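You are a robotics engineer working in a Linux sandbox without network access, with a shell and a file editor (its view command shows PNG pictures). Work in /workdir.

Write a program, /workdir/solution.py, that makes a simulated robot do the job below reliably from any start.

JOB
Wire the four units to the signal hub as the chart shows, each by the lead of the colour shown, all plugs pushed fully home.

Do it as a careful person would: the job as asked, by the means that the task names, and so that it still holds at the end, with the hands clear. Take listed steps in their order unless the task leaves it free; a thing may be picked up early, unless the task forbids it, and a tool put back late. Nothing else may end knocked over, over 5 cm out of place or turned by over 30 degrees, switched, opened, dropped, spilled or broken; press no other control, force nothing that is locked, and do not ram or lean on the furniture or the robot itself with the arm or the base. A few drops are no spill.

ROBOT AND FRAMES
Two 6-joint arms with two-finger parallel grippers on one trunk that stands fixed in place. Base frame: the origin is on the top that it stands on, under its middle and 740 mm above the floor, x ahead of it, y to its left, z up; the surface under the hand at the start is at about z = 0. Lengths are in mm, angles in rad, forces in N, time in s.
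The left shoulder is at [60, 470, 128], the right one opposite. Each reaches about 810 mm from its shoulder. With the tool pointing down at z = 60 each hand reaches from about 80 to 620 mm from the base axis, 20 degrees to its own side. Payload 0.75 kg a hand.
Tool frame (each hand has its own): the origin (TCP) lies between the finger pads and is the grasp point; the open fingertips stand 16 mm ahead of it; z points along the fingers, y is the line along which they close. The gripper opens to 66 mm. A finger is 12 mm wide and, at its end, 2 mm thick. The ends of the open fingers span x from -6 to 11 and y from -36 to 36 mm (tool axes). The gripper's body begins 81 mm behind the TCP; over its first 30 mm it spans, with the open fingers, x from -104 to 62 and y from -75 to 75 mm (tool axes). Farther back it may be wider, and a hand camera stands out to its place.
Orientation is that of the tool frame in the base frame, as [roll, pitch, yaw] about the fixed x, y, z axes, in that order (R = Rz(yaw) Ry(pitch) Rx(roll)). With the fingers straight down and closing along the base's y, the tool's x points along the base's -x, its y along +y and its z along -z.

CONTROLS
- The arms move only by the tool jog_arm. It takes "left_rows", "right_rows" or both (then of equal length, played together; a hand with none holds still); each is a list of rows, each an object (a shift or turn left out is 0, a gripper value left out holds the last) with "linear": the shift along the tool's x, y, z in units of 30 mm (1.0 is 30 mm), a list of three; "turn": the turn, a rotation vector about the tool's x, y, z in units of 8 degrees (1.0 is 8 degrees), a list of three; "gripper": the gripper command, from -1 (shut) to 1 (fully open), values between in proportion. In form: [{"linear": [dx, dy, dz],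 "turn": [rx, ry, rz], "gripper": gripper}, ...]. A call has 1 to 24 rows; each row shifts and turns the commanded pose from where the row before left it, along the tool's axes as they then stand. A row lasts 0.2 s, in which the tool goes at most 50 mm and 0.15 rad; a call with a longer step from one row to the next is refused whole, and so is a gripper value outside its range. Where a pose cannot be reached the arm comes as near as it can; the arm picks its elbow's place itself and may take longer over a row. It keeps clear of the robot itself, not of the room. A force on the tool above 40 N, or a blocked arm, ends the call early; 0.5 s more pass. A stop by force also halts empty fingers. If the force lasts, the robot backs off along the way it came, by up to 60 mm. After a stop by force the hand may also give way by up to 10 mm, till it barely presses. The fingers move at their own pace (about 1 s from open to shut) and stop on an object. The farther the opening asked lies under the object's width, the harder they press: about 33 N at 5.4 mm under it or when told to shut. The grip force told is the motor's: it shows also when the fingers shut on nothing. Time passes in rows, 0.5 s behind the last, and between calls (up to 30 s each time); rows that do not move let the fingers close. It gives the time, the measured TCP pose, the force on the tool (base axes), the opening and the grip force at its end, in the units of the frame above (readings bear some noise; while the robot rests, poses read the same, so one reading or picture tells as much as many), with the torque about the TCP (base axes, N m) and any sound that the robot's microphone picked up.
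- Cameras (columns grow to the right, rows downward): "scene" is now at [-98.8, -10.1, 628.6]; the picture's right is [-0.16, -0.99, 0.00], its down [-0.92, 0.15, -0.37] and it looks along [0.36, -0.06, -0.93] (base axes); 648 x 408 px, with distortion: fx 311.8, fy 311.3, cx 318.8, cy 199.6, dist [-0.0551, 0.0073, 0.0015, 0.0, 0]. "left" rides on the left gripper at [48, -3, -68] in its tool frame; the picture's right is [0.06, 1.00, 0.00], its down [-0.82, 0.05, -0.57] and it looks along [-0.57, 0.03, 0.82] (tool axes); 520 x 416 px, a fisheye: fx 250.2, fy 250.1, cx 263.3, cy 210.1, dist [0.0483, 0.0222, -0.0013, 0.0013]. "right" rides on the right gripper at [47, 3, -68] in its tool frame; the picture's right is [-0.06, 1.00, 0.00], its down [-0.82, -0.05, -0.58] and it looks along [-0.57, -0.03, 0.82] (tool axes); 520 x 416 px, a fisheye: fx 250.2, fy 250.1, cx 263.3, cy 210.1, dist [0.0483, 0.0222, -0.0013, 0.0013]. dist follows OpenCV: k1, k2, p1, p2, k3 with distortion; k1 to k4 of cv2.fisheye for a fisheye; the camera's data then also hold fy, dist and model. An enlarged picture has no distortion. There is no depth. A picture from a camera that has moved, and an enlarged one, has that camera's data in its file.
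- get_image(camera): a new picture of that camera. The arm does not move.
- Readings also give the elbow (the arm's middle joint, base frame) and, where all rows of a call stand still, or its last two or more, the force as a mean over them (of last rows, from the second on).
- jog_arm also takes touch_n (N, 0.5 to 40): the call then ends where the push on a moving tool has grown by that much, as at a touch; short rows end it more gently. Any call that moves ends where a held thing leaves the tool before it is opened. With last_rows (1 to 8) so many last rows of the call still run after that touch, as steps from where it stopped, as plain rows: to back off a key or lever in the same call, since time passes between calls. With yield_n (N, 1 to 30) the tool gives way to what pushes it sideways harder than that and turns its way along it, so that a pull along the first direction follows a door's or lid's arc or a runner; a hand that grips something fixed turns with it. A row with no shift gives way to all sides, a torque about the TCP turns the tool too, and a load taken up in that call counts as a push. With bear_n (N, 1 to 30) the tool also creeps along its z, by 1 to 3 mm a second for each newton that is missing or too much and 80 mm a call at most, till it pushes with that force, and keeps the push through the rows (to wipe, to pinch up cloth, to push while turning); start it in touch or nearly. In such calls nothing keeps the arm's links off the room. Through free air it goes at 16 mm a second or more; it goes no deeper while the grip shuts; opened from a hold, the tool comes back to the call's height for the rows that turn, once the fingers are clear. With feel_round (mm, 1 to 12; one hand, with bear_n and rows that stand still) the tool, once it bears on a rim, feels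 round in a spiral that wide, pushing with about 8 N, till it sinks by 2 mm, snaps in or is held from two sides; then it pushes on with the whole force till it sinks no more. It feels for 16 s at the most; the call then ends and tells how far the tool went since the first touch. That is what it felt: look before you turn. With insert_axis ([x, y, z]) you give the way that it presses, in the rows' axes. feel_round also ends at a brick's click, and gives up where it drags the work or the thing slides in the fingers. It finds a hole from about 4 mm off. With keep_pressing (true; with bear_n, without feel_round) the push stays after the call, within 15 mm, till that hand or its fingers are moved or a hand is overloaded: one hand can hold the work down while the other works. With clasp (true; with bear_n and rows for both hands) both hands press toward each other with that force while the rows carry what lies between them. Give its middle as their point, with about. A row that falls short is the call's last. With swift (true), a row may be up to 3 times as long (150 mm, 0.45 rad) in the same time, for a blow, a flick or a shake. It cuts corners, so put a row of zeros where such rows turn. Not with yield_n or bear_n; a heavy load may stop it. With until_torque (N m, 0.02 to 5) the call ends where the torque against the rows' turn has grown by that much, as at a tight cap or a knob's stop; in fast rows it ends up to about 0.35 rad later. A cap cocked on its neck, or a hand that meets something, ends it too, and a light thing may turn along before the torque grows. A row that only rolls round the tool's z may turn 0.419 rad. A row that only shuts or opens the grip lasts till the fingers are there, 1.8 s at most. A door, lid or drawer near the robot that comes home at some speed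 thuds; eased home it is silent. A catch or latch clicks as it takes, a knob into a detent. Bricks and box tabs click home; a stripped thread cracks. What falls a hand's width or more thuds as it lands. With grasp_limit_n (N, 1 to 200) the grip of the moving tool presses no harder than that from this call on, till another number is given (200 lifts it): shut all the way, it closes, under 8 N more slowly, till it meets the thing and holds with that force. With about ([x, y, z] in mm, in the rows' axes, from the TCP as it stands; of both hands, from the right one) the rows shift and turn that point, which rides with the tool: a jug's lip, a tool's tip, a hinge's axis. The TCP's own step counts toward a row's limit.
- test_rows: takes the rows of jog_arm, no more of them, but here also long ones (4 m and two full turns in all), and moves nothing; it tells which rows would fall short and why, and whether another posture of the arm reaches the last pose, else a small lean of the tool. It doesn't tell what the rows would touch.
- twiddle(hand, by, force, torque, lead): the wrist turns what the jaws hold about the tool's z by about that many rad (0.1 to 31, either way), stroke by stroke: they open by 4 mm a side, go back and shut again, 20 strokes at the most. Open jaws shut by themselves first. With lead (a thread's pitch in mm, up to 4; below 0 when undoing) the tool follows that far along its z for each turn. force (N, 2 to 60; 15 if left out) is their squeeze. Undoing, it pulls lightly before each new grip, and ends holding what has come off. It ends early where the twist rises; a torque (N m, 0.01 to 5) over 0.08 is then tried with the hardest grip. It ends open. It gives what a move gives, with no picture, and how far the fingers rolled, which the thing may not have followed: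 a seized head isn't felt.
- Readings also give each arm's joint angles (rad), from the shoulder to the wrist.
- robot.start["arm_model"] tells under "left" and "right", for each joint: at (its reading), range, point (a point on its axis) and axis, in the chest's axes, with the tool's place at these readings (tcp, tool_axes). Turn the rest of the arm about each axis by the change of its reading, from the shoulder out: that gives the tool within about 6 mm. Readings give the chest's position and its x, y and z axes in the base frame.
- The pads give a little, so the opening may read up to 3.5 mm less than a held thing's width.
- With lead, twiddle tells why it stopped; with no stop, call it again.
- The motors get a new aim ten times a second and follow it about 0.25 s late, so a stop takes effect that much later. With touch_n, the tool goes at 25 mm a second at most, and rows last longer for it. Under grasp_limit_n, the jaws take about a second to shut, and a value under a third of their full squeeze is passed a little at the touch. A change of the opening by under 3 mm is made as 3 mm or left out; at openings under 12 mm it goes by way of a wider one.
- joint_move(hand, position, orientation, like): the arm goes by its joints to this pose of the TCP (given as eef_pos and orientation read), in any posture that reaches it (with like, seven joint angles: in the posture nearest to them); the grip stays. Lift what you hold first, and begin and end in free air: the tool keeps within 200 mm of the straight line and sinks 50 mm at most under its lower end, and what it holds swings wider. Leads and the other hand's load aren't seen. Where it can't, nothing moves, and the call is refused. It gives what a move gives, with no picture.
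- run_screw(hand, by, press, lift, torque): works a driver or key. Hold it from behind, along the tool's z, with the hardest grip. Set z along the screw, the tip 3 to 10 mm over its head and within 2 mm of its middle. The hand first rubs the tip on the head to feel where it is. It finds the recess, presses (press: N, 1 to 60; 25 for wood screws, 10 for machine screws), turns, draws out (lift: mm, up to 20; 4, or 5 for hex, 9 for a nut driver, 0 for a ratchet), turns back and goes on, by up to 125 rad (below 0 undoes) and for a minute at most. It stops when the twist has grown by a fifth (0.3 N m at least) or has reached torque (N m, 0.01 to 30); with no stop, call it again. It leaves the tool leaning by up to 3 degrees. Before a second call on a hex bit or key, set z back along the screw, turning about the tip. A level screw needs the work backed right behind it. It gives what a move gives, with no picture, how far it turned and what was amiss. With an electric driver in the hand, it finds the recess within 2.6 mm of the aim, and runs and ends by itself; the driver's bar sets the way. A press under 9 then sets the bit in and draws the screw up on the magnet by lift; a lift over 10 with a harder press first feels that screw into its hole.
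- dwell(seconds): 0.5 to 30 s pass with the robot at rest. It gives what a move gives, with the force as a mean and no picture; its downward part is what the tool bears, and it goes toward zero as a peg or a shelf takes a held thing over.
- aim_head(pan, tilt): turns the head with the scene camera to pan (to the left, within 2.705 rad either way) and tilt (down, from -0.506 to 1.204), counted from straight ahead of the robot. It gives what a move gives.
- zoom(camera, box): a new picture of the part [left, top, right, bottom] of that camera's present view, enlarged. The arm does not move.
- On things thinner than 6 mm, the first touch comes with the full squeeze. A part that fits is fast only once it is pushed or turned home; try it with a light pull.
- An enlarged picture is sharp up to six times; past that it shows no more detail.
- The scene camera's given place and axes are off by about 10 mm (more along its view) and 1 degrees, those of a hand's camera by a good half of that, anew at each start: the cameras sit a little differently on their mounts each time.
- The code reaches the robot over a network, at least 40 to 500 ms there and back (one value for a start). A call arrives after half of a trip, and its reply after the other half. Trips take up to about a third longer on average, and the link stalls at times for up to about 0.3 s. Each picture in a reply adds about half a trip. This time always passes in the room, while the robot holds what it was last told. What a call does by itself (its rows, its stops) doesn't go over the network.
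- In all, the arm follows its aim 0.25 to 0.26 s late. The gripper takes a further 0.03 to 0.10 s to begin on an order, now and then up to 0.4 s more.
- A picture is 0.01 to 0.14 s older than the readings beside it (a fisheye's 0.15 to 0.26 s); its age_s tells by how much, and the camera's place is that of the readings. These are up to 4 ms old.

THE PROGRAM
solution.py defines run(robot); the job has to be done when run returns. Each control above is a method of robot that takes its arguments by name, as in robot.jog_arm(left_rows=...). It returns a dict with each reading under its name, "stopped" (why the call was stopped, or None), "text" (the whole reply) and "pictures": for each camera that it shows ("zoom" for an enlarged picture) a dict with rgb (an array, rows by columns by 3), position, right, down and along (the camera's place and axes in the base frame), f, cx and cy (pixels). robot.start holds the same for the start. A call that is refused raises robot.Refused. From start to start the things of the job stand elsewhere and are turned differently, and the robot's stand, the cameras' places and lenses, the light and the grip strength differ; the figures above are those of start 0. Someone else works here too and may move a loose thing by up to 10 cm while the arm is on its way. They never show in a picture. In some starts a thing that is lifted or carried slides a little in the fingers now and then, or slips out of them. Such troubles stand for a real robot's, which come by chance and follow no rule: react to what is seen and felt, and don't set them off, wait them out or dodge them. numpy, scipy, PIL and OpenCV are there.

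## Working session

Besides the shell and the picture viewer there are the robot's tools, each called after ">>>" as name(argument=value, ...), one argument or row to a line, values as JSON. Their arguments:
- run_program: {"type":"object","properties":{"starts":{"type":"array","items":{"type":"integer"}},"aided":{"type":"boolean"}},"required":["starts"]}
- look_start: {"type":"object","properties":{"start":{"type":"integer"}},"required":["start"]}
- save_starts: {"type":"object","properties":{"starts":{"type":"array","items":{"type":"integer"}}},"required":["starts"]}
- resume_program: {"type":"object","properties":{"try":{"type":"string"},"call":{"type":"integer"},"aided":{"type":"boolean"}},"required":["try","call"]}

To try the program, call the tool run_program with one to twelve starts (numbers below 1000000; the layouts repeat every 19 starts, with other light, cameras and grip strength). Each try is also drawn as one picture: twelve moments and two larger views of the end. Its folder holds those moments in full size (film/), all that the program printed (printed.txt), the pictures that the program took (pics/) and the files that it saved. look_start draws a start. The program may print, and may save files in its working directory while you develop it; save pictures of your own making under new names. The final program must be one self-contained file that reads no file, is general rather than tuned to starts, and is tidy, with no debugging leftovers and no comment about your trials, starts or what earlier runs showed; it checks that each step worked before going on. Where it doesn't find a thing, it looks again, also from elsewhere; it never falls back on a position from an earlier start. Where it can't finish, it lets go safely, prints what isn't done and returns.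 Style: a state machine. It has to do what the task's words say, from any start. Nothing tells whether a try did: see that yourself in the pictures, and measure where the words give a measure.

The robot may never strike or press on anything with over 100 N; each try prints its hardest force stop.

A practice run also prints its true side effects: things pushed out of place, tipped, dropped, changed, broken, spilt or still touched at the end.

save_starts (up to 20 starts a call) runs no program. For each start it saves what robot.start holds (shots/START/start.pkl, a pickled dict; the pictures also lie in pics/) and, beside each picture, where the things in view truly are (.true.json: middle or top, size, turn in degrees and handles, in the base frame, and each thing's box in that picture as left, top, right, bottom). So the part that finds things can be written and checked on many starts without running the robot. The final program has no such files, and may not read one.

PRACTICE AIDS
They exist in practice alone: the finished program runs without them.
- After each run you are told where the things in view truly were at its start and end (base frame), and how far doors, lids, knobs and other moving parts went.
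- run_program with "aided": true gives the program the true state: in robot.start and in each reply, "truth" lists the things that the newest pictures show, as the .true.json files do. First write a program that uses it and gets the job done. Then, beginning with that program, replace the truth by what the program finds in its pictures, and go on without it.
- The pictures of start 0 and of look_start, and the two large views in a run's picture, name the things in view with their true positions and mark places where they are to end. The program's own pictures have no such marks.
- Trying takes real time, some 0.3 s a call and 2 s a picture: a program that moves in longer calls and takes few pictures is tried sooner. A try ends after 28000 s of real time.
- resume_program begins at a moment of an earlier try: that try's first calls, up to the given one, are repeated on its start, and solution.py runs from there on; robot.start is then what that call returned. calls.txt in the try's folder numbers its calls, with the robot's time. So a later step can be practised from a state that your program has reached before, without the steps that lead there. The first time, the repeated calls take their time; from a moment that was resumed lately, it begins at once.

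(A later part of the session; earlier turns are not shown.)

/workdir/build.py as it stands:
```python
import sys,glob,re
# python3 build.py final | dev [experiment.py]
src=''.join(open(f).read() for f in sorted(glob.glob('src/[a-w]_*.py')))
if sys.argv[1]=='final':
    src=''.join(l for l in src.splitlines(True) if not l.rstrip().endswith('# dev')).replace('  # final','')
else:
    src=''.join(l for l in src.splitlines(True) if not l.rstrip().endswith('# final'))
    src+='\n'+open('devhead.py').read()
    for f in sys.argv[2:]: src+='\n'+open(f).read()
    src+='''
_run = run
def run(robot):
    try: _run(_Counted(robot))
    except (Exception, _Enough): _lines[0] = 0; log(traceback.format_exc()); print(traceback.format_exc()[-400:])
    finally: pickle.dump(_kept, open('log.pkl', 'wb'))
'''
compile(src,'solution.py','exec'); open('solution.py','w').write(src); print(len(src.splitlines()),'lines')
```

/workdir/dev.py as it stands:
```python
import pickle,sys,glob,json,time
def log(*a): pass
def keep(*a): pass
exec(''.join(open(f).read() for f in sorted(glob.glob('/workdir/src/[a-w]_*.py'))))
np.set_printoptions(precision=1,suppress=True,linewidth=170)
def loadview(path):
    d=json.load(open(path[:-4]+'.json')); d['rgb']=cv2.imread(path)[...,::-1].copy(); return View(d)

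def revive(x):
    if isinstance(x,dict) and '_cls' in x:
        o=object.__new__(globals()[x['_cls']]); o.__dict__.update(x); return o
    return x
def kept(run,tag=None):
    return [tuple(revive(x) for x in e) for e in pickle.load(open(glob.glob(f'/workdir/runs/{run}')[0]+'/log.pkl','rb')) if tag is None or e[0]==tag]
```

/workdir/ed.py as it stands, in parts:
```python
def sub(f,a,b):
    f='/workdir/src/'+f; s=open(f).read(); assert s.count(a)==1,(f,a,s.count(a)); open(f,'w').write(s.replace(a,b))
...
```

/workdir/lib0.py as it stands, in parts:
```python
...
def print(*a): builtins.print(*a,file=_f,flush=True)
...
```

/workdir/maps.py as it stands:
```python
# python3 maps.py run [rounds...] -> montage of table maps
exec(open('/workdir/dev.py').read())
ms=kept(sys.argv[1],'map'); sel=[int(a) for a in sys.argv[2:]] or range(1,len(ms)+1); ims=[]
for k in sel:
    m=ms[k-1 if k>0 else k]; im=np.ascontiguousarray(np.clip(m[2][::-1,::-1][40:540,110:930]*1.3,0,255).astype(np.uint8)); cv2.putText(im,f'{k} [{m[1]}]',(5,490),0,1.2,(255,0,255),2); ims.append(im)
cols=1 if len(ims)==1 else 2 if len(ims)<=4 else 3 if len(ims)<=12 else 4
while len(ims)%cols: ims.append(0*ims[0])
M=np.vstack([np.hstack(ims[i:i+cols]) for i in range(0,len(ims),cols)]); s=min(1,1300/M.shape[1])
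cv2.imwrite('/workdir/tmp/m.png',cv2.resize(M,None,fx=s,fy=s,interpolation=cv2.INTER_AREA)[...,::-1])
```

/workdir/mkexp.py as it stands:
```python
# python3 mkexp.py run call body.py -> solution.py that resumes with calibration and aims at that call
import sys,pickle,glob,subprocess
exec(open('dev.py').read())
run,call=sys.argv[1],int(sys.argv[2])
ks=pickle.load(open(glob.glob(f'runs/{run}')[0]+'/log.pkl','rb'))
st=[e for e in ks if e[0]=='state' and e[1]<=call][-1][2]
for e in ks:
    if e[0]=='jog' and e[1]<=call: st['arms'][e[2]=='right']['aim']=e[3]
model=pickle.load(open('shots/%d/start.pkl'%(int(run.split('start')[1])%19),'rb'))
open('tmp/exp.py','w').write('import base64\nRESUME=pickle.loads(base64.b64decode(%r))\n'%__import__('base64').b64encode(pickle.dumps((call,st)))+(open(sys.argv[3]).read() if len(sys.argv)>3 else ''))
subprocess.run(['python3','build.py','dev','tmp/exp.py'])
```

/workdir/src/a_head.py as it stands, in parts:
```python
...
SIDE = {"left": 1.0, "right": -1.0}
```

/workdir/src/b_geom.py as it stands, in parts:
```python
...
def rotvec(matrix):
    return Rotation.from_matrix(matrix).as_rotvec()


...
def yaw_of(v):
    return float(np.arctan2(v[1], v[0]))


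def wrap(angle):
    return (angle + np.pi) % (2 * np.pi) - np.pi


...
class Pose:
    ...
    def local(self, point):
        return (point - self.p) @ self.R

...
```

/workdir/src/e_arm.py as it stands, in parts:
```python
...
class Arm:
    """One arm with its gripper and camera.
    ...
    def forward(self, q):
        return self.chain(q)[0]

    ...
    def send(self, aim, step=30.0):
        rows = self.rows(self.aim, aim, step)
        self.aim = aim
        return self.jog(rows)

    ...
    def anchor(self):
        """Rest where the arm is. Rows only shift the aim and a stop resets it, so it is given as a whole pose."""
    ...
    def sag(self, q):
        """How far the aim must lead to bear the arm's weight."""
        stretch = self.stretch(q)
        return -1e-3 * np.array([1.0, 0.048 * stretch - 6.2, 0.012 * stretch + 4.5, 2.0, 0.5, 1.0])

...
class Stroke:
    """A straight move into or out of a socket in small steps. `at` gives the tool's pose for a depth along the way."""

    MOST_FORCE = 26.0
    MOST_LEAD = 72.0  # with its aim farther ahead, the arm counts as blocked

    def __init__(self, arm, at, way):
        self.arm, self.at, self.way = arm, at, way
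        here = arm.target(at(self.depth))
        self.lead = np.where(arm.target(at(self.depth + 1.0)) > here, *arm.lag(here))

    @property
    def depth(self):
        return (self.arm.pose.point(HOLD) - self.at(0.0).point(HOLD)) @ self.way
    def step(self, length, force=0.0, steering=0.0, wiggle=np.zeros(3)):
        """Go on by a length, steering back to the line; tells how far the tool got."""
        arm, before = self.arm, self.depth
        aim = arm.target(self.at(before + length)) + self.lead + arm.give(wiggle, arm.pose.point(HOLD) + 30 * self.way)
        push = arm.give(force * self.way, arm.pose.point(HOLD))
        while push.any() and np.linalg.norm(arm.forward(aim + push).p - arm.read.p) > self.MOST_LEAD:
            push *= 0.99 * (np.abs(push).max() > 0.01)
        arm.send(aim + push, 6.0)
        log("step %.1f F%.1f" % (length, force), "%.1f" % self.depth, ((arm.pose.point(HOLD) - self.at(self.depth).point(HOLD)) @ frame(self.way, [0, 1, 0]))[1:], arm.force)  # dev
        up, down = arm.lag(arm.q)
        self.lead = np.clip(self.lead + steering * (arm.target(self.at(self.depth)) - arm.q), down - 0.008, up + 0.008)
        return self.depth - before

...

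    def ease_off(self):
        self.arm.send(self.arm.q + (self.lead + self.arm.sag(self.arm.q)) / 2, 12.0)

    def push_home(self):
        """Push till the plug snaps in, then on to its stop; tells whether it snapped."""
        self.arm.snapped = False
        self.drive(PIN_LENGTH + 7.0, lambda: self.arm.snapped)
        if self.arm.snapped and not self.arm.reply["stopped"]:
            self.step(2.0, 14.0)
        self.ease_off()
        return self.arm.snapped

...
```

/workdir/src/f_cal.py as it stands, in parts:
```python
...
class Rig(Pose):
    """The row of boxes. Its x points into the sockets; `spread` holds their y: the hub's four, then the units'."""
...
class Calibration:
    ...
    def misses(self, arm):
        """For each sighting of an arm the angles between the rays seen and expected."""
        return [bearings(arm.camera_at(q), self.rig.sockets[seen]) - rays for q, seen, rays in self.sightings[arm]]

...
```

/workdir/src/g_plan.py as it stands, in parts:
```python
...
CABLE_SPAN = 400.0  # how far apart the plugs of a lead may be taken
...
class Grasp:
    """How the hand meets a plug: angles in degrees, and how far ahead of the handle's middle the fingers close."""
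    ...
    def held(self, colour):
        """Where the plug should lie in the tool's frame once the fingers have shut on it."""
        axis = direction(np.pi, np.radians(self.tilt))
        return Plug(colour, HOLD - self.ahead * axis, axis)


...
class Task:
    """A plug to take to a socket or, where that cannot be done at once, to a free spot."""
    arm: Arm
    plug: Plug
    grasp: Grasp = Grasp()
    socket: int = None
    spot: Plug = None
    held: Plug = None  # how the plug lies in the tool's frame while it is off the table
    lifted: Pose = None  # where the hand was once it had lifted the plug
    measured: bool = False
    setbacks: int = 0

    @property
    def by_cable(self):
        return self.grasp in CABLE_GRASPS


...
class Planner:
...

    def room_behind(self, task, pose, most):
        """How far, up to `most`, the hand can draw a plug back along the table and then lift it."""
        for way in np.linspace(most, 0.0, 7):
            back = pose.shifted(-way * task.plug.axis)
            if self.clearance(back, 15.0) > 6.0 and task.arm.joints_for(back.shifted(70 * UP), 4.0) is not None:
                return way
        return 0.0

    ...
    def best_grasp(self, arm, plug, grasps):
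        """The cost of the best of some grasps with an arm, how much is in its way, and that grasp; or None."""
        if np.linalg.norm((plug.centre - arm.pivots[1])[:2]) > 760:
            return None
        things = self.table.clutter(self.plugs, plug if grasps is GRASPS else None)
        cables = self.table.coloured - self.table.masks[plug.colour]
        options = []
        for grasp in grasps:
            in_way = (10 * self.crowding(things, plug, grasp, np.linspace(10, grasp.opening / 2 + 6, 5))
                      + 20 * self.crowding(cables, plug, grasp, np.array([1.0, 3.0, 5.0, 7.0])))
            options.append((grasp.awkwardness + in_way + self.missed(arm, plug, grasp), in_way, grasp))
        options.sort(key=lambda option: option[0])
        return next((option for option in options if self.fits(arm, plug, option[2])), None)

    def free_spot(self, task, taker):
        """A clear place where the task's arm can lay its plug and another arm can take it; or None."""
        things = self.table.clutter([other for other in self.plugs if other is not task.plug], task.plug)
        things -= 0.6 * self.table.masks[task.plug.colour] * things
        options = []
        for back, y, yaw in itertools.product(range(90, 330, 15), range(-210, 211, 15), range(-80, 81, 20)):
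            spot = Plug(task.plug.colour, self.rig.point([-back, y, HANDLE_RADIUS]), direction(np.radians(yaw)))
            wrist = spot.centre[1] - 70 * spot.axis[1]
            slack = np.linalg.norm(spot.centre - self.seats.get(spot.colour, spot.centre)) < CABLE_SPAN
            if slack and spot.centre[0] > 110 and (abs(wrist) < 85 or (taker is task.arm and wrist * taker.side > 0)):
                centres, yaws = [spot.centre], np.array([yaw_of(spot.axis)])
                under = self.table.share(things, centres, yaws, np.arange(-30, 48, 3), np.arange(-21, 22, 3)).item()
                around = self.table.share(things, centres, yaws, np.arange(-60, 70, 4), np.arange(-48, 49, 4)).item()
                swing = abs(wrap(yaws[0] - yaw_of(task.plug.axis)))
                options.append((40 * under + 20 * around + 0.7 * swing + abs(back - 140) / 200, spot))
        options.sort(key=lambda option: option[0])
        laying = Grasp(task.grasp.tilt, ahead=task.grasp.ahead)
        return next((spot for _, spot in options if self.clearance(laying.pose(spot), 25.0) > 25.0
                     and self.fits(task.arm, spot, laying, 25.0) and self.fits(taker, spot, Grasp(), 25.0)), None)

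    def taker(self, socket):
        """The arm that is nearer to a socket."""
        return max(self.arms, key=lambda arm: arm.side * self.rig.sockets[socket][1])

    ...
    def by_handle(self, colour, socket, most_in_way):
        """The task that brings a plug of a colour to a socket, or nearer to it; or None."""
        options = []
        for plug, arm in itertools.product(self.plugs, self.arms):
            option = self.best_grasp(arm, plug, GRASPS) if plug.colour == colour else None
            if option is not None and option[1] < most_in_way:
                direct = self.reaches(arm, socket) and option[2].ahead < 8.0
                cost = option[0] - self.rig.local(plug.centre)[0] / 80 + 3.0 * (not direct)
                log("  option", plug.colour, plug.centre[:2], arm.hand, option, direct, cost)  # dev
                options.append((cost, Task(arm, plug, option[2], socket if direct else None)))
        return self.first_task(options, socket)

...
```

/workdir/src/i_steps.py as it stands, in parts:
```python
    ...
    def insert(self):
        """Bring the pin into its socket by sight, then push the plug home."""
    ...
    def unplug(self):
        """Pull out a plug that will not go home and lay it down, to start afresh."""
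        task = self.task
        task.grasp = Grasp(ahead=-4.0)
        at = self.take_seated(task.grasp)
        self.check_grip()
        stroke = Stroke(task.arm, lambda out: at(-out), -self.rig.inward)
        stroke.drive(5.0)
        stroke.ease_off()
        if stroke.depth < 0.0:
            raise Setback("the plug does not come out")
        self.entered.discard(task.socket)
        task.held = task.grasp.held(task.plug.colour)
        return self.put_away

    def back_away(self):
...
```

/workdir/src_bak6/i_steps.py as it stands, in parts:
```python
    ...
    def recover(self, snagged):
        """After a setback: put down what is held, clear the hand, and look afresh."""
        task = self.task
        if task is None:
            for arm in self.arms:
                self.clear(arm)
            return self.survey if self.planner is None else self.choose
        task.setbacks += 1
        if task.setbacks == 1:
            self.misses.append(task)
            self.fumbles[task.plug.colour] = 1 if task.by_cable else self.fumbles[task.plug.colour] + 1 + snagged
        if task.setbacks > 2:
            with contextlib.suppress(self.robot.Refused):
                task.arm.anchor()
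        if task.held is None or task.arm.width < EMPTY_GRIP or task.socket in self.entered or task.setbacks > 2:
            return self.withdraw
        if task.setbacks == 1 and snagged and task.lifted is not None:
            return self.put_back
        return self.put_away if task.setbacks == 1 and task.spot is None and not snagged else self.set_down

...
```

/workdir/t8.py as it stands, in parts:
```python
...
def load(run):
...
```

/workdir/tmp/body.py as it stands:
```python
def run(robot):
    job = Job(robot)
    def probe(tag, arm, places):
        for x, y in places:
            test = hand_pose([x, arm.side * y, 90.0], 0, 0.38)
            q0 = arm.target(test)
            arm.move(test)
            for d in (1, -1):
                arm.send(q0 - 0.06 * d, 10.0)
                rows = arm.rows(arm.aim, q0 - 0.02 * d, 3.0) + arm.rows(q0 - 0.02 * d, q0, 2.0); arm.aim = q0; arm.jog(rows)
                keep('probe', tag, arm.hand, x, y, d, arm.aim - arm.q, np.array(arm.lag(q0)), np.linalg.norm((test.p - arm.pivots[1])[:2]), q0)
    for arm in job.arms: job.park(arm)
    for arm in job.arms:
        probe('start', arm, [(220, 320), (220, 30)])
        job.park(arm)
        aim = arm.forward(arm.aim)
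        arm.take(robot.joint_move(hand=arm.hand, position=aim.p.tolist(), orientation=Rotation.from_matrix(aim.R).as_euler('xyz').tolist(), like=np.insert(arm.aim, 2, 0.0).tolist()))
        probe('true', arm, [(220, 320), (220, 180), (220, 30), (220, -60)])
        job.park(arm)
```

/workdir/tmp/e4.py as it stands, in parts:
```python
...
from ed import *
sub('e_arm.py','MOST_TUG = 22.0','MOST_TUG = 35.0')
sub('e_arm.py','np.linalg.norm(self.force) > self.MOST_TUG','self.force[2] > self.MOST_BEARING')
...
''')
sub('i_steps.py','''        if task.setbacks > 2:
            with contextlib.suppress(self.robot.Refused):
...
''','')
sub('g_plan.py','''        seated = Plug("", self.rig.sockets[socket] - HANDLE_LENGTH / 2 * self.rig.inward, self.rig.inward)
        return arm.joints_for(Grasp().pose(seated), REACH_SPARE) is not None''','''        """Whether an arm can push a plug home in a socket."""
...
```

```bash
cd /workdir && cat > tmp/loops.py <<'E'
exec(open('/workdir/dev.py').read())
import re,os,collections
res=collections.Counter()
for d in sorted(glob.glob('/workdir/runs/0[34]*_start*')):
    run=os.path.basename(d)
    if int(run[:3])<31 or not os.path.exists(d+'/log.pkl'): continue
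    ks=pickle.load(open(d+'/log.pkl','rb'))
    jogs=[e for e in ks if e[0]=='jog']; states=[e for e in ks if e[0]=='state']
    L=open(d+'/out.txt').read().split('\n')
    for i,l in enumerate(L):
        g=re.search(r"\[(\d+)\] TASK (\w+) Plug\(colour='(\w+)', centre=array\(\[(.*?)\]\), axis=array\(\[(.*?)\]\)\) Grasp.*?\) (\d)",l)
        if not g: continue
        call,hand,col,sock=int(g[1]),g[2],g[3],int(g[6])
        c=np.array(eval(g[4])); a=np.array(eval(g[5]))
        st=[e for e in states if e[1]<=call][-1][2]; rig=Rig(*st['rig'])
        other=[s for s in st['home'] if st['wanted'][s]==col]
        if not other: continue
        end=next((j for j in range(i+1,len(L)) if 'ROUND' in L[j]),len(L)); txt='\n'.join(L[i:end])
        b=re.search(r'\[(\d+)\] BIAS',txt); gr=re.search(r'\[(\d+)\] grip',txt)
        if not b: continue
        q0=[e for e in jogs if e[1]<=int(gr[1]) and e[2]==hand][-1][4]; q1=[e for e in jogs if e[1]<=int(b[1]) and e[2]==hand][-1][4]
        turned=np.degrees((q1[0]-q1[5])-(q0[0]-q0[5]))
        seat=rig.sockets[other[0]]; chord=yaw_of(c-seat); rel=wrap(yaw_of(a)-chord)
        chord1=yaw_of(rig.sockets[sock]-seat)
        need=np.degrees(wrap(0-chord1)+wrap(chord1-chord)-rel)
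        loop=abs(need-turned)>180
        ok='snap' in txt
        res[bool(loop),ok]+=1
        if loop or not ok: print(run,call,hand,col,'yaw %.0f rel %.0f need %.0f turned %.0f'%(np.degrees(yaw_of(a)),np.degrees(rel),need,turned),ok)
print(res)
E
python3 tmp/loops.py
```

```text
032_start21 320 right green yaw -11 rel -175 need 371 turned 9 True
032_start24 689 left yellow yaw -73 rel 65 need -287 turned -87 True
032_start26 377 right green yaw 29 rel -101 need 331 turned -51 True
032_start29 456 right green yaw 66 rel -72 need 294 turned -80 True
032_start31 295 right green yaw -17 rel -158 need 377 turned 6 True
032_start35 438 left red yaw -66 rel 98 need 66 turned -66 False
033_start38 650 left yellow yaw -96 rel 23 need 96 turned -122 True
033_start41 652 left yellow yaw -84 rel 34 need 84 turned -105 True
033_start45 722 left red yaw -108 rel 50 need 108 turned -137 True
033_start48 451 right green yaw -84 rel 153 need -276 turned 80 True
033_start52 1035 left yellow yaw 131 rel -87 need 229 turned -229 True
033_start55 600 right red yaw 135 rel -63 need 225 turned -152 True
033_start56 540 left yellow yaw -84 rel 38 need 84 turned -114 True
034_start43 570 left yellow yaw 135 rel -61 need 225 turned -250 True
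034_start46 331 right green yaw -90 rel 99 need -270 turned 87 True
034_start46 589 left yellow yaw -127 rel 5 need 127 turned -156 True
034_start49 479 left red yaw -73 rel 80 need 73 turned -67 False
034_start49 804 left yellow yaw -90 rel 21 need 90 turned -104 True
034_start50 878 left yellow yaw -96 rel 24 need 96 turned -108 True
034_start51 631 left yellow yaw -84 rel 26 need 84 turned -99 True
034_start64 339 left green yaw 11 rel -88 need -11 turned 17 False
034_start64 855 left red yaw -101 rel 62 need 101 turned -125 True
034_start67 714 left yellow yaw 114 rel -125 need 246 turned -229 True
035_start59 515 left yellow yaw -119 rel 12 need 119 turned -154 True
035_start61 503 left yellow yaw -119 rel -9 need 119 turned -132 True
035_start65 322 right green yaw -90 rel 120 need -270 turned 85 True
035_start66 627 right yellow yaw -114 rel -3 need 114 turned -236 False
035_start66 769 left yellow yaw 24 rel 143 need -24 turned 27 False
035_start75 491 right red yaw 163 rel -26 need 197 turned -154 True
035_start75 634 left yellow yaw -143 rel -8 need 143 turned -172 True
041_start1026 583 left yellow yaw 79 rel -161 need 281 turned 68 True
041_start1026 940 right red yaw -79 rel 34 need 79 turned 70 False
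041_start1035 785 right yellow yaw -156 rel -45 need 156 turned -216 False
041_start1035 925 left yellow yaw 45 rel 164 need -45 turned 43 False
041_start1035 1069 left yellow yaw 45 rel 164 need -45 turned 42 False
041_start1035 1209 left yellow yaw 45 rel 164 need -45 turned 41 False
041_start1035 1355 left yellow yaw 45 rel 164 need -45 turned 42 False
041_start1035 1498 left yellow yaw 41 rel 160 need -41 turned 42 False
041_start1035 1644 left yellow yaw 45 rel 164 need -45 turned 42 False
041_start1035 1796 left yellow yaw 24 rel 142 need -24 turned 26 False
041_start1035 1941 left yellow yaw 45 rel 164 need -45 turned 42 False
041_start1049 628 left yellow yaw -90 rel 22 need 90 turned -102 True
041_start1052 677 left yellow yaw -108 rel 11 need 108 turned -130 False
041_start1054 177 right green yaw -96 rel 94 need -264 turned 71 True
041_start1054 695 left yellow yaw -156 rel 10 need 156 turned -184 True
041_start1061 470 left yellow yaw 79 rel -137 need 281 turned 70 True
041_start1087 493 left yellow yaw -119 rel -9 need 119 turned -135 True
041_start1088 570 left yellow yaw 114 rel -69 need 246 turned -247 True
Counter({(False, True): 184, (True, True): 32, (False, False): 13, (True, False): 3})
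```

```bash
cd /workdir && sed -i 's/turned=np.degrees((q1\[0\]-q1\[5\])-(q0\[0\]-q0\[5\]))/turned=-SIDE[hand]*np.degrees((q1[0]-q1[5])-(q0[0]-q0[5]))/' tmp/loops.py && python3 tmp/loops.py | grep -v start1035 ; sed -n '828,840p' runs/041_start1026/calls.txt | cut -c1-250; cat > tmp/j.py <<'E'
exec(open('/workdir/dev.py').read())
class R: start=pickle.load(open('/workdir/shots/0/start.pkl','rb'))
arms={h:Arm(R,h) for h in SIDE}
for e in kept(sys.argv[1],'jog'):
    if int(sys.argv[2])<=e[1]<=int(sys.argv[3]):
        a=arms[e[2]]; print(e[1],e[2],'aim',a.forward(e[3]).p,'at',a.forward(e[4]).p,'lead',(e[3]-e[4])*1e3,'F',e[5],'w',e[7])
E
python3 tmp/j.py 041_start1026 828 838
```

```text
032_start21 320 right green yaw -11 rel -175 need 371 turned 9 True
032_start21 500 left yellow yaw -156 rel -10 need -204 turned 177 True
032_start24 438 left blue yaw -114 rel 84 need -246 turned 133 True
032_start24 689 left yellow yaw -73 rel 65 need -287 turned 87 True
032_start26 377 right green yaw 29 rel -101 need 331 turned -51 True
032_start29 456 right green yaw 66 rel -72 need 294 turned -80 True
032_start29 619 left yellow yaw 163 rel -47 need -163 turned 189 True
032_start31 295 right green yaw -17 rel -158 need 377 turned 6 True
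032_start35 438 left red yaw -66 rel 98 need 66 turned 66 False
032_start36 512 left yellow yaw 156 rel -58 need -156 turned 217 True
032_start36 653 left red yaw -96 rel 55 need -264 turned 122 True
033_start38 339 left green yaw 180 rel 57 need -180 turned 203 True
033_start48 451 right green yaw -84 rel 153 need -276 turned 80 True
033_start55 333 left green yaw -174 rel 53 need -186 turned 190 True
033_start55 600 right red yaw 135 rel -63 need 225 turned -152 True
034_start44 344 left green yaw -180 rel 61 need -180 turned 194 True
034_start46 331 right green yaw -90 rel 99 need -270 turned 87 True
034_start49 479 left red yaw -73 rel 80 need 73 turned 67 False
034_start64 339 left green yaw 11 rel -88 need -11 turned -17 False
035_start59 374 left green yaw -127 rel 130 need -233 turned 110 True
035_start65 322 right green yaw -90 rel 120 need -270 turned 85 True
035_start66 627 right yellow yaw -114 rel -3 need 114 turned -236 False
035_start66 769 left yellow yaw 24 rel 143 need -24 turned -27 False
035_start74 338 left green yaw -169 rel 62 need -191 turned 184 True
035_start75 345 left green yaw 148 rel 29 need -148 turned 224 True
035_start75 491 right red yaw 163 rel -26 need 197 turned -154 True
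041_start1026 583 left yellow yaw 79 rel -161 need 281 turned -68 True
041_start1026 940 right red yaw -79 rel 34 need 79 turned 70 False
041_start1033 349 left green yaw -119 rel 125 need -241 turned 129 True
041_start1045 352 left green yaw 143 rel 22 need -143 turned 233 True
041_start1052 677 left yellow yaw -108 rel 11 need 108 turned 130 False
041_start1054 177 right green yaw -96 rel 94 need -264 turned 71 True
041_start1061 470 left yellow yaw 79 rel -137 need 281 turned -70 True
041_start1089 337 left green yaw 151 rel 33 need -151 turned 220 True
Counter({(False, True): 189, (True, True): 27, (False, False): 14, (True, False): 2})
828 1245.9 s jog_arm
829 1247.1 s jog_arm
830 1248.3 s jog_arm
831 1250.4 s jog_arm
832 1252.2 s jog_arm
833 1253.8 s jog_arm
834 1257.8 s jog_arm
835 1258.8 s joint_move
836 1262.6 s jog_arm
837 1265.8 s jog_arm
838 1266.8 s joint_move
839 1267.1 s zoom
840 1267.6 s zoom
828 right aim [334.7 -73.1  57.6] at [279.  -51.7  45.1] lead [-111.8   -7.1  -20.8  -47.2   -3.7   -0.8] F [-20.1  -8.7  -0.4] w 13.6
829 right aim [342.2 -79.8  53.3] at [287.6 -51.7  45.2] lead [-116.3   -6.3   -8.4  -41.5    1.2    5.9] F [-19.2  -3.5   1. ] w 13.6
830 right aim [350.8 -81.   53.4] at [289.2 -51.6  45. ] lead [-130.8   -2.   -16.   -42.2   -5.2   -3.3] F [-23.9  -5.9   4.5] w 13.6
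831 right aim [336.8 -69.3  56.7] at [289.1 -51.9  45.5] lead [-97.   -6.9 -19.6 -32.7  -8.8  -5.6] F [ 2.5 -8.6 -5.9] w 13.6
832 right aim [291.8 -48.4  54.1] at [274.8 -50.5  45.2] lead [-31.4 -11.7  -8.2 -12.3 -30.2 -26.1] F [  9.4 -10.4   1.6] w 13.8
833 right aim [291.8 -48.4  54.1] at [240.6 -34.1  44.1] lead [-102.8  -10.2   -9.9  -35.8  -18.4   -5.9] F [ 2.8 -1.1  0.7] w 26.3
834 right aim [234.  -31.  104.8] at [170.9 -14.9  90.1] lead [-127.5  -27.9    1.4  -34.5   -9.9   -9.5] F [ 0.4  4.5 -4. ] w 25.9
836 right aim [147.9 -12.8 171.5] at [149.6 -14.1 151.1] lead [  3.4 -34.5 -15.1   1.8   7.   -5.8] F [ 0.4  1.7 -6.4] w 25.9
837 right aim [ 228.2 -431.1  282.8] at [ 228.3 -431.2  277.5] lead [ -7.9 -10.2 -12.1   7.4   0.4 -10. ] F [ 0.4 -0.5 -4.1] w 25.9
```

```bash
cd /workdir && cp solution.py tmp/solution_dev_041.py && cat > tmp/mk.py <<'E'
exec(open('/workdir/dev.py').read())
class R: start=pickle.load(open('/workdir/shots/0/start.pkl','rb'))
import os
p='/workdir/shots/1026/start.pkl'
R.start=pickle.load(open(p,'rb'))
a=Arm(R,'right')
J={e[1]:e for e in kept('041_start1026','jog')}
rows=[a.rows(J[c-1][3],J[c][3],s) for c,s in ((830,6.),(831,6.),(832,12.))]
open('/workdir/solution.py','w').write('ROWS=%r\ndef run(robot):\n    for r in ROWS:\n        x=robot.jog_arm(right_rows=r)\n        print(len(r),x["stopped"]); print("\\n".join(l for l in x["text"].split("\\n") if not l.startswith(("left","chest","head"))))\n'%rows)
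E
python3 tmp/mk.py; cat solution.py | cut -c1-300
```

```text
ROWS=[[{'linear': [-0.13256008023960303, -0.010752850296280486, 0.05824447359248407], 'turn': [0.0008809531616522842, 0.00036053877005085027, 0.0011001534136219184]}, {'linear': [-0.1325646618083578, -0.01072532334851058, 0.05823912126221861], 'turn': [0.0008692179849091364, 9.44610045857961e-05, 0.
def run(robot):
    for r in ROWS:
        x=robot.jog_arm(right_rows=r)
        print(len(r),x["stopped"]); print("\n".join(l for l in x["text"].split("\n") if not l.startswith(("left","chest","head"))))
```

>>> resume_program(
  try="041_start1026",
  call=829,
)

```text
start 1026: the program ran to its end; ended at 1252 s after 3 calls; force stops 0; side effects: tr red lead a is still touched; tr blue lead is still touched; tr green lead is still touched; picture: runs/042_start1026/film.png
truly, at the start (base frame, mm): yellow jack lead middle [112.0, -227.0, 3.0]; yellow jack plug middle [92.0, -68.0, 8.0], turned 9.0 degrees; yellow jack plug middle [136.0, -68.0, 8.0], turned 4.0 degrees; red jack lead middle [109.0, 231.0, 3.0]; red jack plug middle [73.0, 74.0, 8.0], turned 171.0 degrees; red jack plug middle [117.0, 70.0, 8.0], turned -1.0 degrees; blue jack lead middle [272.0, -205.0, 3.0]; blue jack plug middle [218.0, -61.0, 8.0], turned -158.0 degrees; blue jack plug middle [258.0, -42.0, 8.0], turned 175.0 degrees; green jack lead middle [183.0, 240.0, 3.0]; green jack plug middle [170.0, 80.0, 8.0], turned 171.0 degrees; green jack plug middle [214.0, 82.0, 8.0], turned 6.0 degrees; wiring chart middle [496.0, -45.0, 133.0], turned -87.0 degrees
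truly, at the end (base frame, mm): yellow jack lead middle [245.0, 176.0, 22.0]; yellow jack plug middle [298.0, 43.0, 34.0], turned -90.0 degrees; yellow jack plug middle [298.0, 355.0, 34.0], turned 90.0 degrees; red jack lead middle [149.0, 92.0, 14.0]; red jack plug middle [283.0, -48.0, 34.0], turned -97.0 degrees; red jack plug middle [298.0, 225.0, 34.0], turned 91.0 degrees; blue jack lead middle [239.0, -24.0, 29.0]; blue jack plug middle [298.0, -185.0, 34.0], turned 34.0 degrees; blue jack plug middle [298.0, 89.0, 34.0], turned 87.0 degrees; green jack lead middle [259.0, -129.0, 30.0]; green jack plug middle [298.0, -3.0, 34.0], turned 90.0 degrees; green jack plug middle [298.0, -315.0, 34.0], turned 94.0 degrees; wiring chart middle [496.0, -45.0, 133.0], turned -87.0 degrees; output hub middle [200.0, 625.0, 25.0], turned -90.0 degrees; three-armed cover middle [321.0, 680.0, 9.0], turned -90.0 degrees; large bearing middle [115.0, 670.0, 5.0], turned 180.0 degrees
2 None
time: 1248.3
right_eef_pos: [289.6, -51.6, 45.0]
right_orientation: [-3.121, 0.386, -3.089]
right_wrist_force: [-25.4, -7.5, 3.6]
right_moment: [0.06, -0.05, 0.15]
right_width: 13.6
right_grasp_force: 30.5
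right_joint angles: [1.218, 0.445, 0.0, 1.623, -0.44, 0.983, 1.4]
right_elbow: [122.8, -298.0, 373.0]
right joints allow a turn about the tool's z of: [1.571, -4.363]
heard: snap
4 None
time: 1250.4
right_eef_pos: [289.5, -51.9, 45.5]
right_orientation: [-3.119, 0.384, -3.087]
right_wrist_force: [3.0, -9.0, -6.9]
right_moment: [0.2, 0.03, 0.11]
right_width: 13.6
right_grasp_force: 29.5
right_joint angles: [1.216, 0.443, 0.0, 1.623, -0.438, 0.986, 1.396]
right_elbow: [122.8, -299.0, 373.0]
right joints allow a turn about the tool's z of: [1.571, -4.363]
5 None
time: 1252.2
right_eef_pos: [276.7, -50.5, 45.1]
right_orientation: [-3.109, 0.373, -3.092]
right_wrist_force: [9.9, -11.5, 0.4]
right_moment: [0.06, -0.36, -0.12]
right_width: 13.8
right_grasp_force: 30.3
right_joint angles: [1.243, 0.443, 0.0, 1.623, -0.428, 1.009, 1.419]
right_elbow: [119.1, -297.1, 374.0]
right joints allow a turn about the tool's z of: [1.571, -4.363]
```

```bash
cd /workdir && cat > tmp/blk.py <<'E'
exec(open('/workdir/dev.py').read())
import re,os
class R: start=pickle.load(open('/workdir/shots/0/start.pkl','rb'))
arms={h:Arm(R,h) for h in SIDE}
rows=[]
for d in sorted(glob.glob('/workdir/runs/0[34]*_start*')):
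    run=os.path.basename(d)
    if int(run[:3])<33 or not os.path.exists(d+'/log.pkl') or run[:3]=='042': continue
    jogs=[e for e in pickle.load(open(d+'/log.pkl','rb')) if e[0]=='jog']
    txt=open(d+'/out.txt').read()
    blocked={int(c) for c in re.findall(r'\[(\d+)\]\s+REPLY stopped.*?blocked',txt)}
    steps={int(c):float(f) for c,f in re.findall(r'\[(\d+)\] step \S+ F(\S+)',txt)}
    for i,e in enumerate(jogs):
        if steps.get(e[1],0)>=11:
            a=arms[e[2]]; p=jogs[i-1]
            lead=np.linalg.norm(a.forward(e[3]).p-a.forward(e[4]).p); lead0=np.linalg.norm(a.forward(e[3]).p-a.forward(p[4]).p)
            silent= e[1] not in blocked and e[5][0]>-6 and p[5][0]<-14 and lead>30
            rows.append((run,e[1],e[2],e[1] in blocked,silent,lead,lead0,np.abs(e[3]-e[4]).max()*1e3,np.abs(p[3]-p[4]).max()*1e3,np.degrees(np.linalg.norm(rotvec(a.forward(e[3]).R@a.forward(e[4]).R.T))),e[5][0],steps[e[1]]))
f=lambda r:print(*[round(float(x),1) if isinstance(x,(float,np.floating)) else x for x in r])
print('blocked/silent'); [f(r) for r in rows if r[3] or r[4]]
print('top free'); [f(r) for r in sorted([r for r in rows if not(r[3] or r[4])],key=lambda r:-r[7])[:14]]
print(len(rows))
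E
python3 tmp/blk.py
```

```text
blocked/silent
033_start52 375 right False True 47.5 47.0 99.4 99.1 5.5 -3.9 25.1
034_start49 561 right True False 68.4 68.8 130.0 112.0 6.5 -0.1 20.0
034_start49 592 right True False 71.4 71.6 136.6 131.5 6.7 -0.6 26.0
041_start1026 831 right False True 51.9 52.1 97.0 130.8 4.9 2.5 14.0
041_start1026 859 right True False 69.1 69.4 130.6 112.8 6.5 -2.2 20.0
041_start1026 994 right True False 71.7 71.5 130.6 133.1 6.5 -0.5 23.0
041_start1026 1021 right True False 71.2 71.5 135.1 130.0 6.6 -1.5 26.0
041_start1052 768 left True False 71.6 72.0 127.5 123.8 5.9 0.6 26.0
top free
041_start1026 993 right False False 69.6 70.0 133.1 114.7 6.5 -25.4 20.0
034_start49 591 right False False 71.5 71.7 131.5 129.0 6.6 -25.4 26.0
041_start1026 1017 right False False 69.3 69.2 130.8 111.9 6.5 -23.1 20.0
041_start1026 830 right False False 68.8 70.1 130.8 116.3 6.5 -23.9 20.0
034_start49 589 right False False 71.6 71.6 130.2 130.1 6.6 -25.7 23.0
034_start49 588 right False False 68.4 68.5 130.1 111.9 6.4 -25.5 20.0
041_start1026 1020 right False False 71.4 71.6 130.0 127.4 6.7 -26.2 26.0
041_start1026 1018 right False False 71.6 71.7 129.4 130.8 6.6 -27.0 23.0
041_start1052 802 left False False 71.8 71.8 129.1 123.8 6.2 -26.6 26.0
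034_start49 590 right False False 71.8 71.8 129.0 130.2 6.7 -24.5 26.0
041_start1052 798 left False False 71.8 71.8 128.9 123.1 6.3 -26.6 26.0
041_start1061 663 right False False 71.2 71.7 128.5 114.8 6.5 -23.1 20.0
034_start71 299 right False False 69.9 71.6 128.4 117.5 6.9 -24.6 20.0
041_start1052 764 left False False 71.5 71.7 128.2 120.4 5.9 -24.7 20.0
2458
```

```bash
cd /workdir && cat ed.py && cat > tmp/e1.py <<'E'
import sys; sys.path.insert(0,'/workdir')
from ed import *
sub('e_arm.py','''    MOST_LEAD = 72.0  # with its aim farther ahead, the arm counts as blocked
''','''    MOST_LEAD = 0.127  # with a joint farther behind its aim, the arm counts as blocked
''')
sub('e_arm.py','''        while push.any() and np.linalg.norm(arm.forward(aim + push).p - arm.read.p) > self.MOST_LEAD:
''','''        while push.any() and np.abs(aim + push - arm.q).max() > self.MOST_LEAD:
''')
sub('e_arm.py','''    def ease_off(self):
        self.arm.send(self.arm.q + (self.lead + self.arm.sag(self.arm.q)) / 2, 12.0)

''','')
sub('e_arm.py','''        self.ease_off()
''','''        self.arm.anchor()
''')
sub('i_steps.py','''        stroke.ease_off()
''','''        task.arm.anchor()
''')
sub('i_steps.py','''        task.held = task.grasp.held(task.plug.colour)
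        return self.put_away
''','''        task.held, task.jammed = task.grasp.held(task.plug.colour), True
        self.misses.append(task)
        return self.put_away
''')
sub('g_plan.py','''    measured: bool = False
''','''    measured: bool = False
    jammed: bool = False  # the plug would not go home and was pulled out again
''')
sub('g_plan.py','''        """A clear place where the task's arm can lay its plug and another arm can take it; or None."""
''','''        """A clear place where the task's arm can lay its plug and another arm can take it; or None.

        A plug that jammed goes far back, to a new place each time, which draws its cable away from the rig.
        """
''')
sub('g_plan.py','''        options = []
        for back, y, yaw in''','''        tried = [miss.spot.centre for miss in self.misses if miss.jammed and miss.spot is not None]
        options = []
        for back, y, yaw in''')
sub('g_plan.py','''            slack = np.linalg.norm(spot.centre - self.seats.get(spot.colour, spot.centre)) < CABLE_SPAN
            if slack and spot.centre[0] > 110 and (abs(wrist) < 85 or (taker is task.arm and wrist * taker.side > 0)):
''','''            span = np.linalg.norm(spot.centre - self.seats.get(spot.colour, spot.centre))
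            handy = abs(wrist) < 85 or (taker is task.arm and wrist * taker.side > 0)
            if span < CABLE_SPAN and spot.centre[0] > 110 and handy:
''')
sub('g_plan.py','''                options.append((40 * under + 20 * around + 0.7 * swing + abs(back - 140) / 200, spot))
''','''                again = sum(np.linalg.norm(spot.centre - place) < 50 for place in tried)
                place = 3 * again - (back + span) / 40 if task.jammed else abs(back - 140) / 200
                options.append((40 * under + 20 * around + 0.7 * swing + place, spot))
''')
sub('g_plan.py','''    def room_behind(''','''    def loops_lead(self, arm, plug, socket):
        """Whether an arm's wrist would turn a plug to a socket the way round that puts a loop in its lead."""
        def swing_about(pivot):
            before, after = yaw_of(plug.centre - pivot), yaw_of(self.rig.sockets[socket] - pivot)
            return wrap(before - yaw_of(plug.axis)) + wrap(after - before) + wrap(self.rig.yaw - after)

        seat = self.seats.get(plug.colour)
        return seat is not None and abs(swing_about(seat) - swing_about(arm.pivots[1])) > np.pi

    def room_behind(''')
sub('g_plan.py','''                cost = option[0] - self.rig.local(plug.centre)[0] / 80 + 3.0 * (not direct)
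''','''                cost = option[0] - self.rig.local(plug.centre)[0] / 80
                cost += 1.5 * self.loops_lead(arm, plug, socket) if direct else 3.0
''')
E
python3 tmp/e1.py; grep -n 'STATE unplug' runs/041_start1035/out.txt runs/035_start66/out.txt | head -20; grep -n 'ROUND' runs/035_start66/out.txt | cut -c1-30 | sed -n 14,24p; python3 mkexp.py 041_start1035 896; grep -n "^\(89[3-8]\) " runs/041_start1035/calls.txt
```

```text
def sub(f,a,b):
    f='/workdir/src/'+f; s=open(f).read(); assert s.count(a)==1,(f,a,s.count(a)); open(f,'w').write(s.replace(a,b))
def between(f,a,b,new):
    f='/workdir/src/'+f; s=open(f).read(); i=s.index(a); j=s.index(b,i) if b else len(s); open(f,'w').write(s[:i]+new+s[j:])
runs/041_start1035/out.txt:962:[896] STATE unplug
runs/041_start1035/out.txt:1106:[1037] STATE unplug
runs/041_start1035/out.txt:1245:[1179] STATE unplug
runs/041_start1035/out.txt:1396:[1326] STATE unplug
runs/041_start1035/out.txt:1540:[1462] STATE unplug
runs/041_start1035/out.txt:1690:[1610] STATE unplug
runs/041_start1035/out.txt:1842:[1766] STATE unplug
runs/041_start1035/out.txt:1986:[1910] STATE unplug
runs/035_start66/out.txt:813:[735] STATE unplug
runs/035_start66/out.txt:960:[885] STATE unplug
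812:[735] ROUND 14 home [0, 2,
838:[769] ROUND 15 home [0, 2,
931:[849] ROUND 16 home [0, 2,
959:[885] ROUND 17 home [0, 2,
985:[915] ROUND 18 home [0, 2,
1066:[981] ROUND 19 home [0, 1
1910 lines
893:893 1606.6 s jog_arm
894:894 1608.0 s joint_move
895:895 1608.5 s zoom
896:896 1609.3 s zoom
897:897 1612.5 s jog_arm
898:898 1617.5 s jog_arm
```

```bash
cd /workdir && python3 mkexp.py 041_start1035 894; grep -n "^\(73[0-6]\) " runs/035_start66/calls.txt
```

```text
1910 lines
730:730 1017.5 s jog_arm
731:731 1021.2 s jog_arm
732:732 1024.3 s jog_arm
733:733 1025.2 s joint_move
734:734 1025.4 s zoom
735:735 1025.7 s zoom
736:736 1028.4 s jog_arm
```

>>> resume_program(
  try="041_start1035",
  call=894,
)

```text
start 1035: the program ran to its end; ended at 1859 s after 160 calls; force stops 0; side effects: none; picture: runs/043_start1035/film.png
truly, at the start (base frame, mm): yellow jack lead middle [213.0, -311.0, 3.0]; yellow jack plug middle [199.0, -150.0, 8.0], turned 8.0 degrees; yellow jack plug middle [243.0, -153.0, 8.0], turned 2.0 degrees; red jack lead middle [245.0, 230.0, 3.0]; red jack plug middle [176.0, 85.0, 8.0], turned 159.0 degrees; red jack plug middle [218.0, 71.0, 8.0], turned -13.0 degrees; blue jack lead middle [313.0, -206.0, 3.0]; blue jack plug middle [247.0, -59.0, 8.0], turned -170.0 degrees; blue jack plug middle [290.0, -47.0, 8.0], turned 174.0 degrees; green jack lead middle [352.0, 228.0, 3.0]; green jack plug middle [304.0, 74.0, 8.0], turned 159.0 degrees; green jack plug middle [348.0, 67.0, 8.0], turned -6.0 degrees; wiring chart middle [600.0, 34.0, 133.0], turned -90.0 degrees
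truly, at the end (base frame, mm): yellow jack lead middle [337.0, 126.0, 33.0]; yellow jack plug middle [398.0, -7.0, 34.0], turned -90.0 degrees; yellow jack plug middle [398.0, 305.0, 34.0], turned -89.0 degrees; red jack lead middle [256.0, 39.0, 16.0]; red jack plug middle [398.0, -99.0, 34.0], turned 97.0 degrees; red jack plug middle [398.0, 175.0, 34.0], turned 93.0 degrees; blue jack lead middle [270.0, -93.0, 26.0]; blue jack plug middle [398.0, -235.0, 34.0], turned 90.0 degrees; blue jack plug middle [398.0, 39.0, 34.0], turned -92.0 degrees; green jack lead middle [264.0, -206.0, 14.0]; green jack plug middle [398.0, -365.0, 34.0], turned -91.0 degrees; green jack plug middle [398.0, -53.0, 34.0], turned 91.0 degrees; output hub middle [300.0, 575.0, 25.0], turned -90.0 degrees; large bearing middle [215.0, 620.0, 5.0], turned 180.0 degrees; lobed disc middle [300.0, 676.0, 9.0], turned -73.0 degrees; three-armed cover middle [421.0, 630.0, 9.0], turned -90.0 degrees
All plugs are home.
```

```bash
cd /workdir && python3 summ.py 043; grep -v 'fit \|settle\|step\|option\|plugs' runs/043_start1035/out.txt | cut -c1-200 | head -50; python3 maps.py 043_start1035; python3 mkexp.py 035_start66 733
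```

```text
start1035 All plugs are home. 
    17 | Lyel>1(22,0,-15,0) e4 snap 26
[894] STATE choose
[896] ROUND 20 home [0, 2, 3, 4, 5, 6, 7] {0: 29.0, 1: 27.0, 2: 29.0, 3: 29.0, 4: 29.0, 5: 28.5, 6: 31.0, 7: 32.5}
[896] STATE unplug
[900] lying [385.4  -7.6  34.7] -0.18 -1.25 moved [0.6 0.7 0.7]
[909] boot 13.3
[917] ANCHOR 3.94 [296.4  16.   28. ] None
[917] STATE put_away
[918] STATE lay_down
[921] held [-11.6  -0.4   7.5] [-56.   -3.9  19.1] 14.67
[926] STATE withdraw
[931] STATE choose
[933] ROUND 21 home [0, 2, 3, 4, 5, 6, 7] {0: 29.0, 2: 29.0, 3: 29.5, 4: 29.0, 5: 28.5, 6: 31.0, 7: 32.5}
[933] SWEEP 1 False
[933] TASK left Plug(colour='yellow', centre=array([168. ,  17. ,   7.5]), axis=array([ 1. , -0.3,  0. ])) Grasp(tilt=22.0, roll=0.0, skew=-15.0, ahead=0.0) 1 None
[933] STATE pick
[937] lying [166.2  16.5   9.7] -20.53 7.79 moved [-1.8 -0.5  2.2]
[942] lying [165.7  16.2  10. ] -20.69 8.53 moved [-0.5 -0.2  0.3]
[951] grip 13.6 True
[955] held [-0.8  0.1  9.6] [-43.7   0.1  26. ] 20.98
[955] STATE insert
[958] held [-0.9  0.1  9.7] [-43.9   0.2  26. ] 20.75
[974] held [-0.9  0.1  9.7] [-43.9   0.4  26. ] 20.64
[974] socket 72 72 3.8
[974] socket moved [0.  0.6 0.8]
[988] held [-0.9  0.1  9.7] [-43.9   0.6  26. ] 20.74
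[988] socket 72 71 3.79
[988] socket moved [-0.  -0.1  0.7]
[1026] held [-0.7  0.2  9.3] [-44.1   0.8  24.7] 19.61
[1026] BIAS left yellow 1 [-0.  -0.4 -0.7] [57.3  0.1  1.4] 10.04
[1039]    REPLY None ['heard: snap']
[1041] ANCHOR 4.09 [386.   -8.6  43. ] None
[1041] STATE withdraw
[1046] STATE choose
[1048] ROUND 22 home [0, 1, 2, 3, 4, 5, 6, 7] {0: 29.0, 1: 28.0, 2: 29.0, 3: 29.5, 4: 29.0, 5: 28.5, 6: 31.0, 7: 32.5}
1910 lines
```

View /workdir/tmp/m.png

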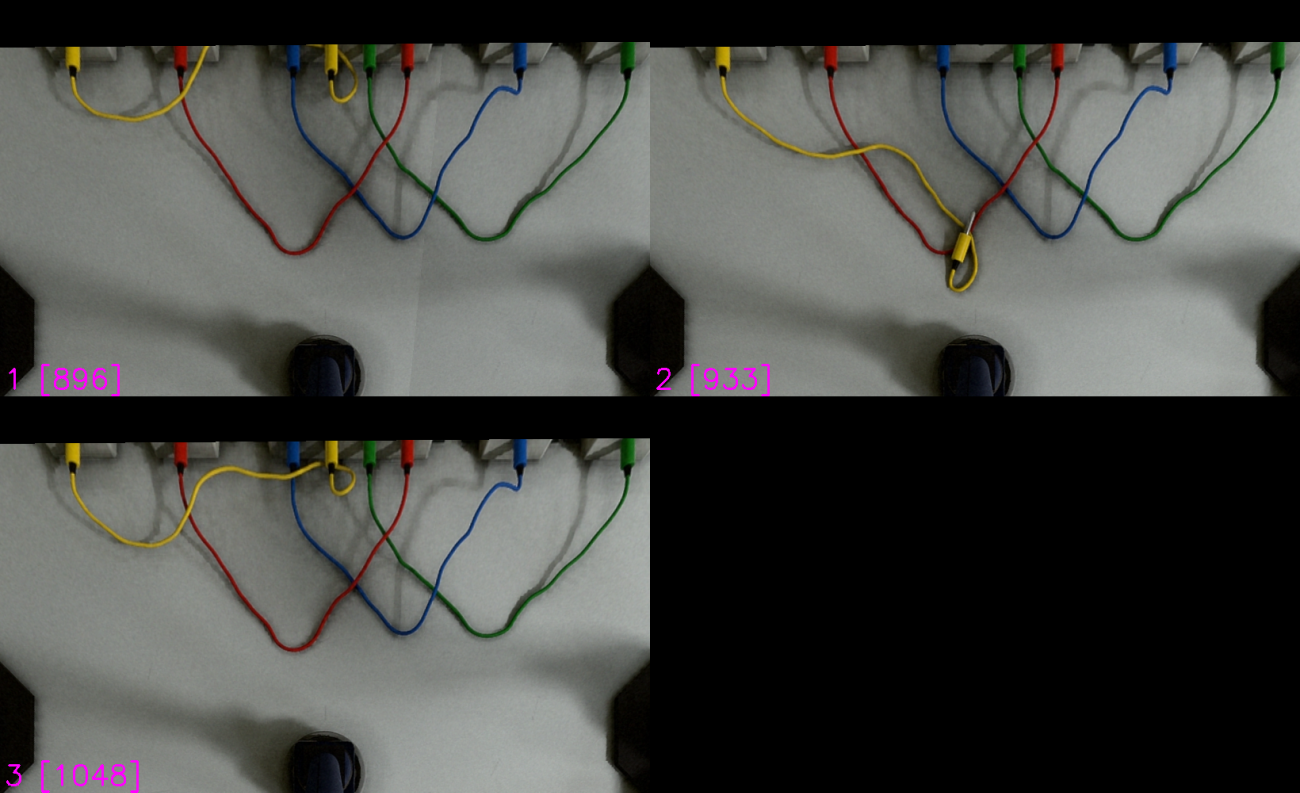

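>>> resume_program(
  try="035_start66",
  call=733,
)

```text
start 66: the program ran to its end; ended at 1211 s after 141 calls; force stops 0; side effects: none; picture: runs/044_start66/film.png
truly, at the start (base frame, mm): yellow jack lead middle [213.0, -311.0, 3.0]; yellow jack plug middle [199.0, -150.0, 8.0], turned 8.0 degrees; yellow jack plug middle [243.0, -153.0, 8.0], turned 2.0 degrees; red jack lead middle [245.0, 230.0, 3.0]; red jack plug middle [176.0, 85.0, 8.0], turned 159.0 degrees; red jack plug middle [218.0, 71.0, 8.0], turned -13.0 degrees; blue jack lead middle [313.0, -206.0, 3.0]; blue jack plug middle [247.0, -59.0, 8.0], turned -170.0 degrees; blue jack plug middle [290.0, -47.0, 8.0], turned 174.0 degrees; green jack lead middle [352.0, 228.0, 3.0]; green jack plug middle [304.0, 74.0, 8.0], turned 159.0 degrees; green jack plug middle [348.0, 67.0, 8.0], turned -6.0 degrees; wiring chart middle [600.0, 34.0, 133.0], turned -90.0 degrees
truly, at the end (base frame, mm): yellow jack lead middle [344.0, 117.0, 30.0]; yellow jack plug middle [398.0, -7.0, 34.0], turned -88.0 degrees; yellow jack plug middle [398.0, 305.0, 34.0], turned -82.0 degrees; red jack lead middle [257.0, 38.0, 14.0]; red jack plug middle [398.0, -99.0, 34.0], turned 92.0 degrees; red jack plug middle [398.0, 175.0, 34.0], turned 93.0 degrees; blue jack lead middle [286.0, -99.0, 16.0]; blue jack plug middle [398.0, -235.0, 34.0], turned -88.0 degrees; blue jack plug middle [398.0, 39.0, 34.0], turned -88.0 degrees; green jack lead middle [264.0, -209.0, 13.0]; green jack plug middle [398.0, -365.0, 34.0], turned -91.0 degrees; green jack plug middle [398.0, -53.0, 34.0], turned 92.0 degrees; output hub middle [300.0, 575.0, 25.0], turned -90.0 degrees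; large bearing middle [215.0, 620.0, 5.0], turned 180.0 degrees; lobed disc middle [300.0, 676.0, 9.0], turned -73.0 degrees; three-armed cover middle [421.0, 630.0, 9.0], turned -90.0 degrees
All plugs are home.
```

```bash
cd /workdir && python3 summ.py 044; cp -r src src_bak8; python3 build.py dev
```

```text
start66 All plugs are home. 
    17 | Lyel>1(22,0,15,0) e10 snap 20
1907 lines
```

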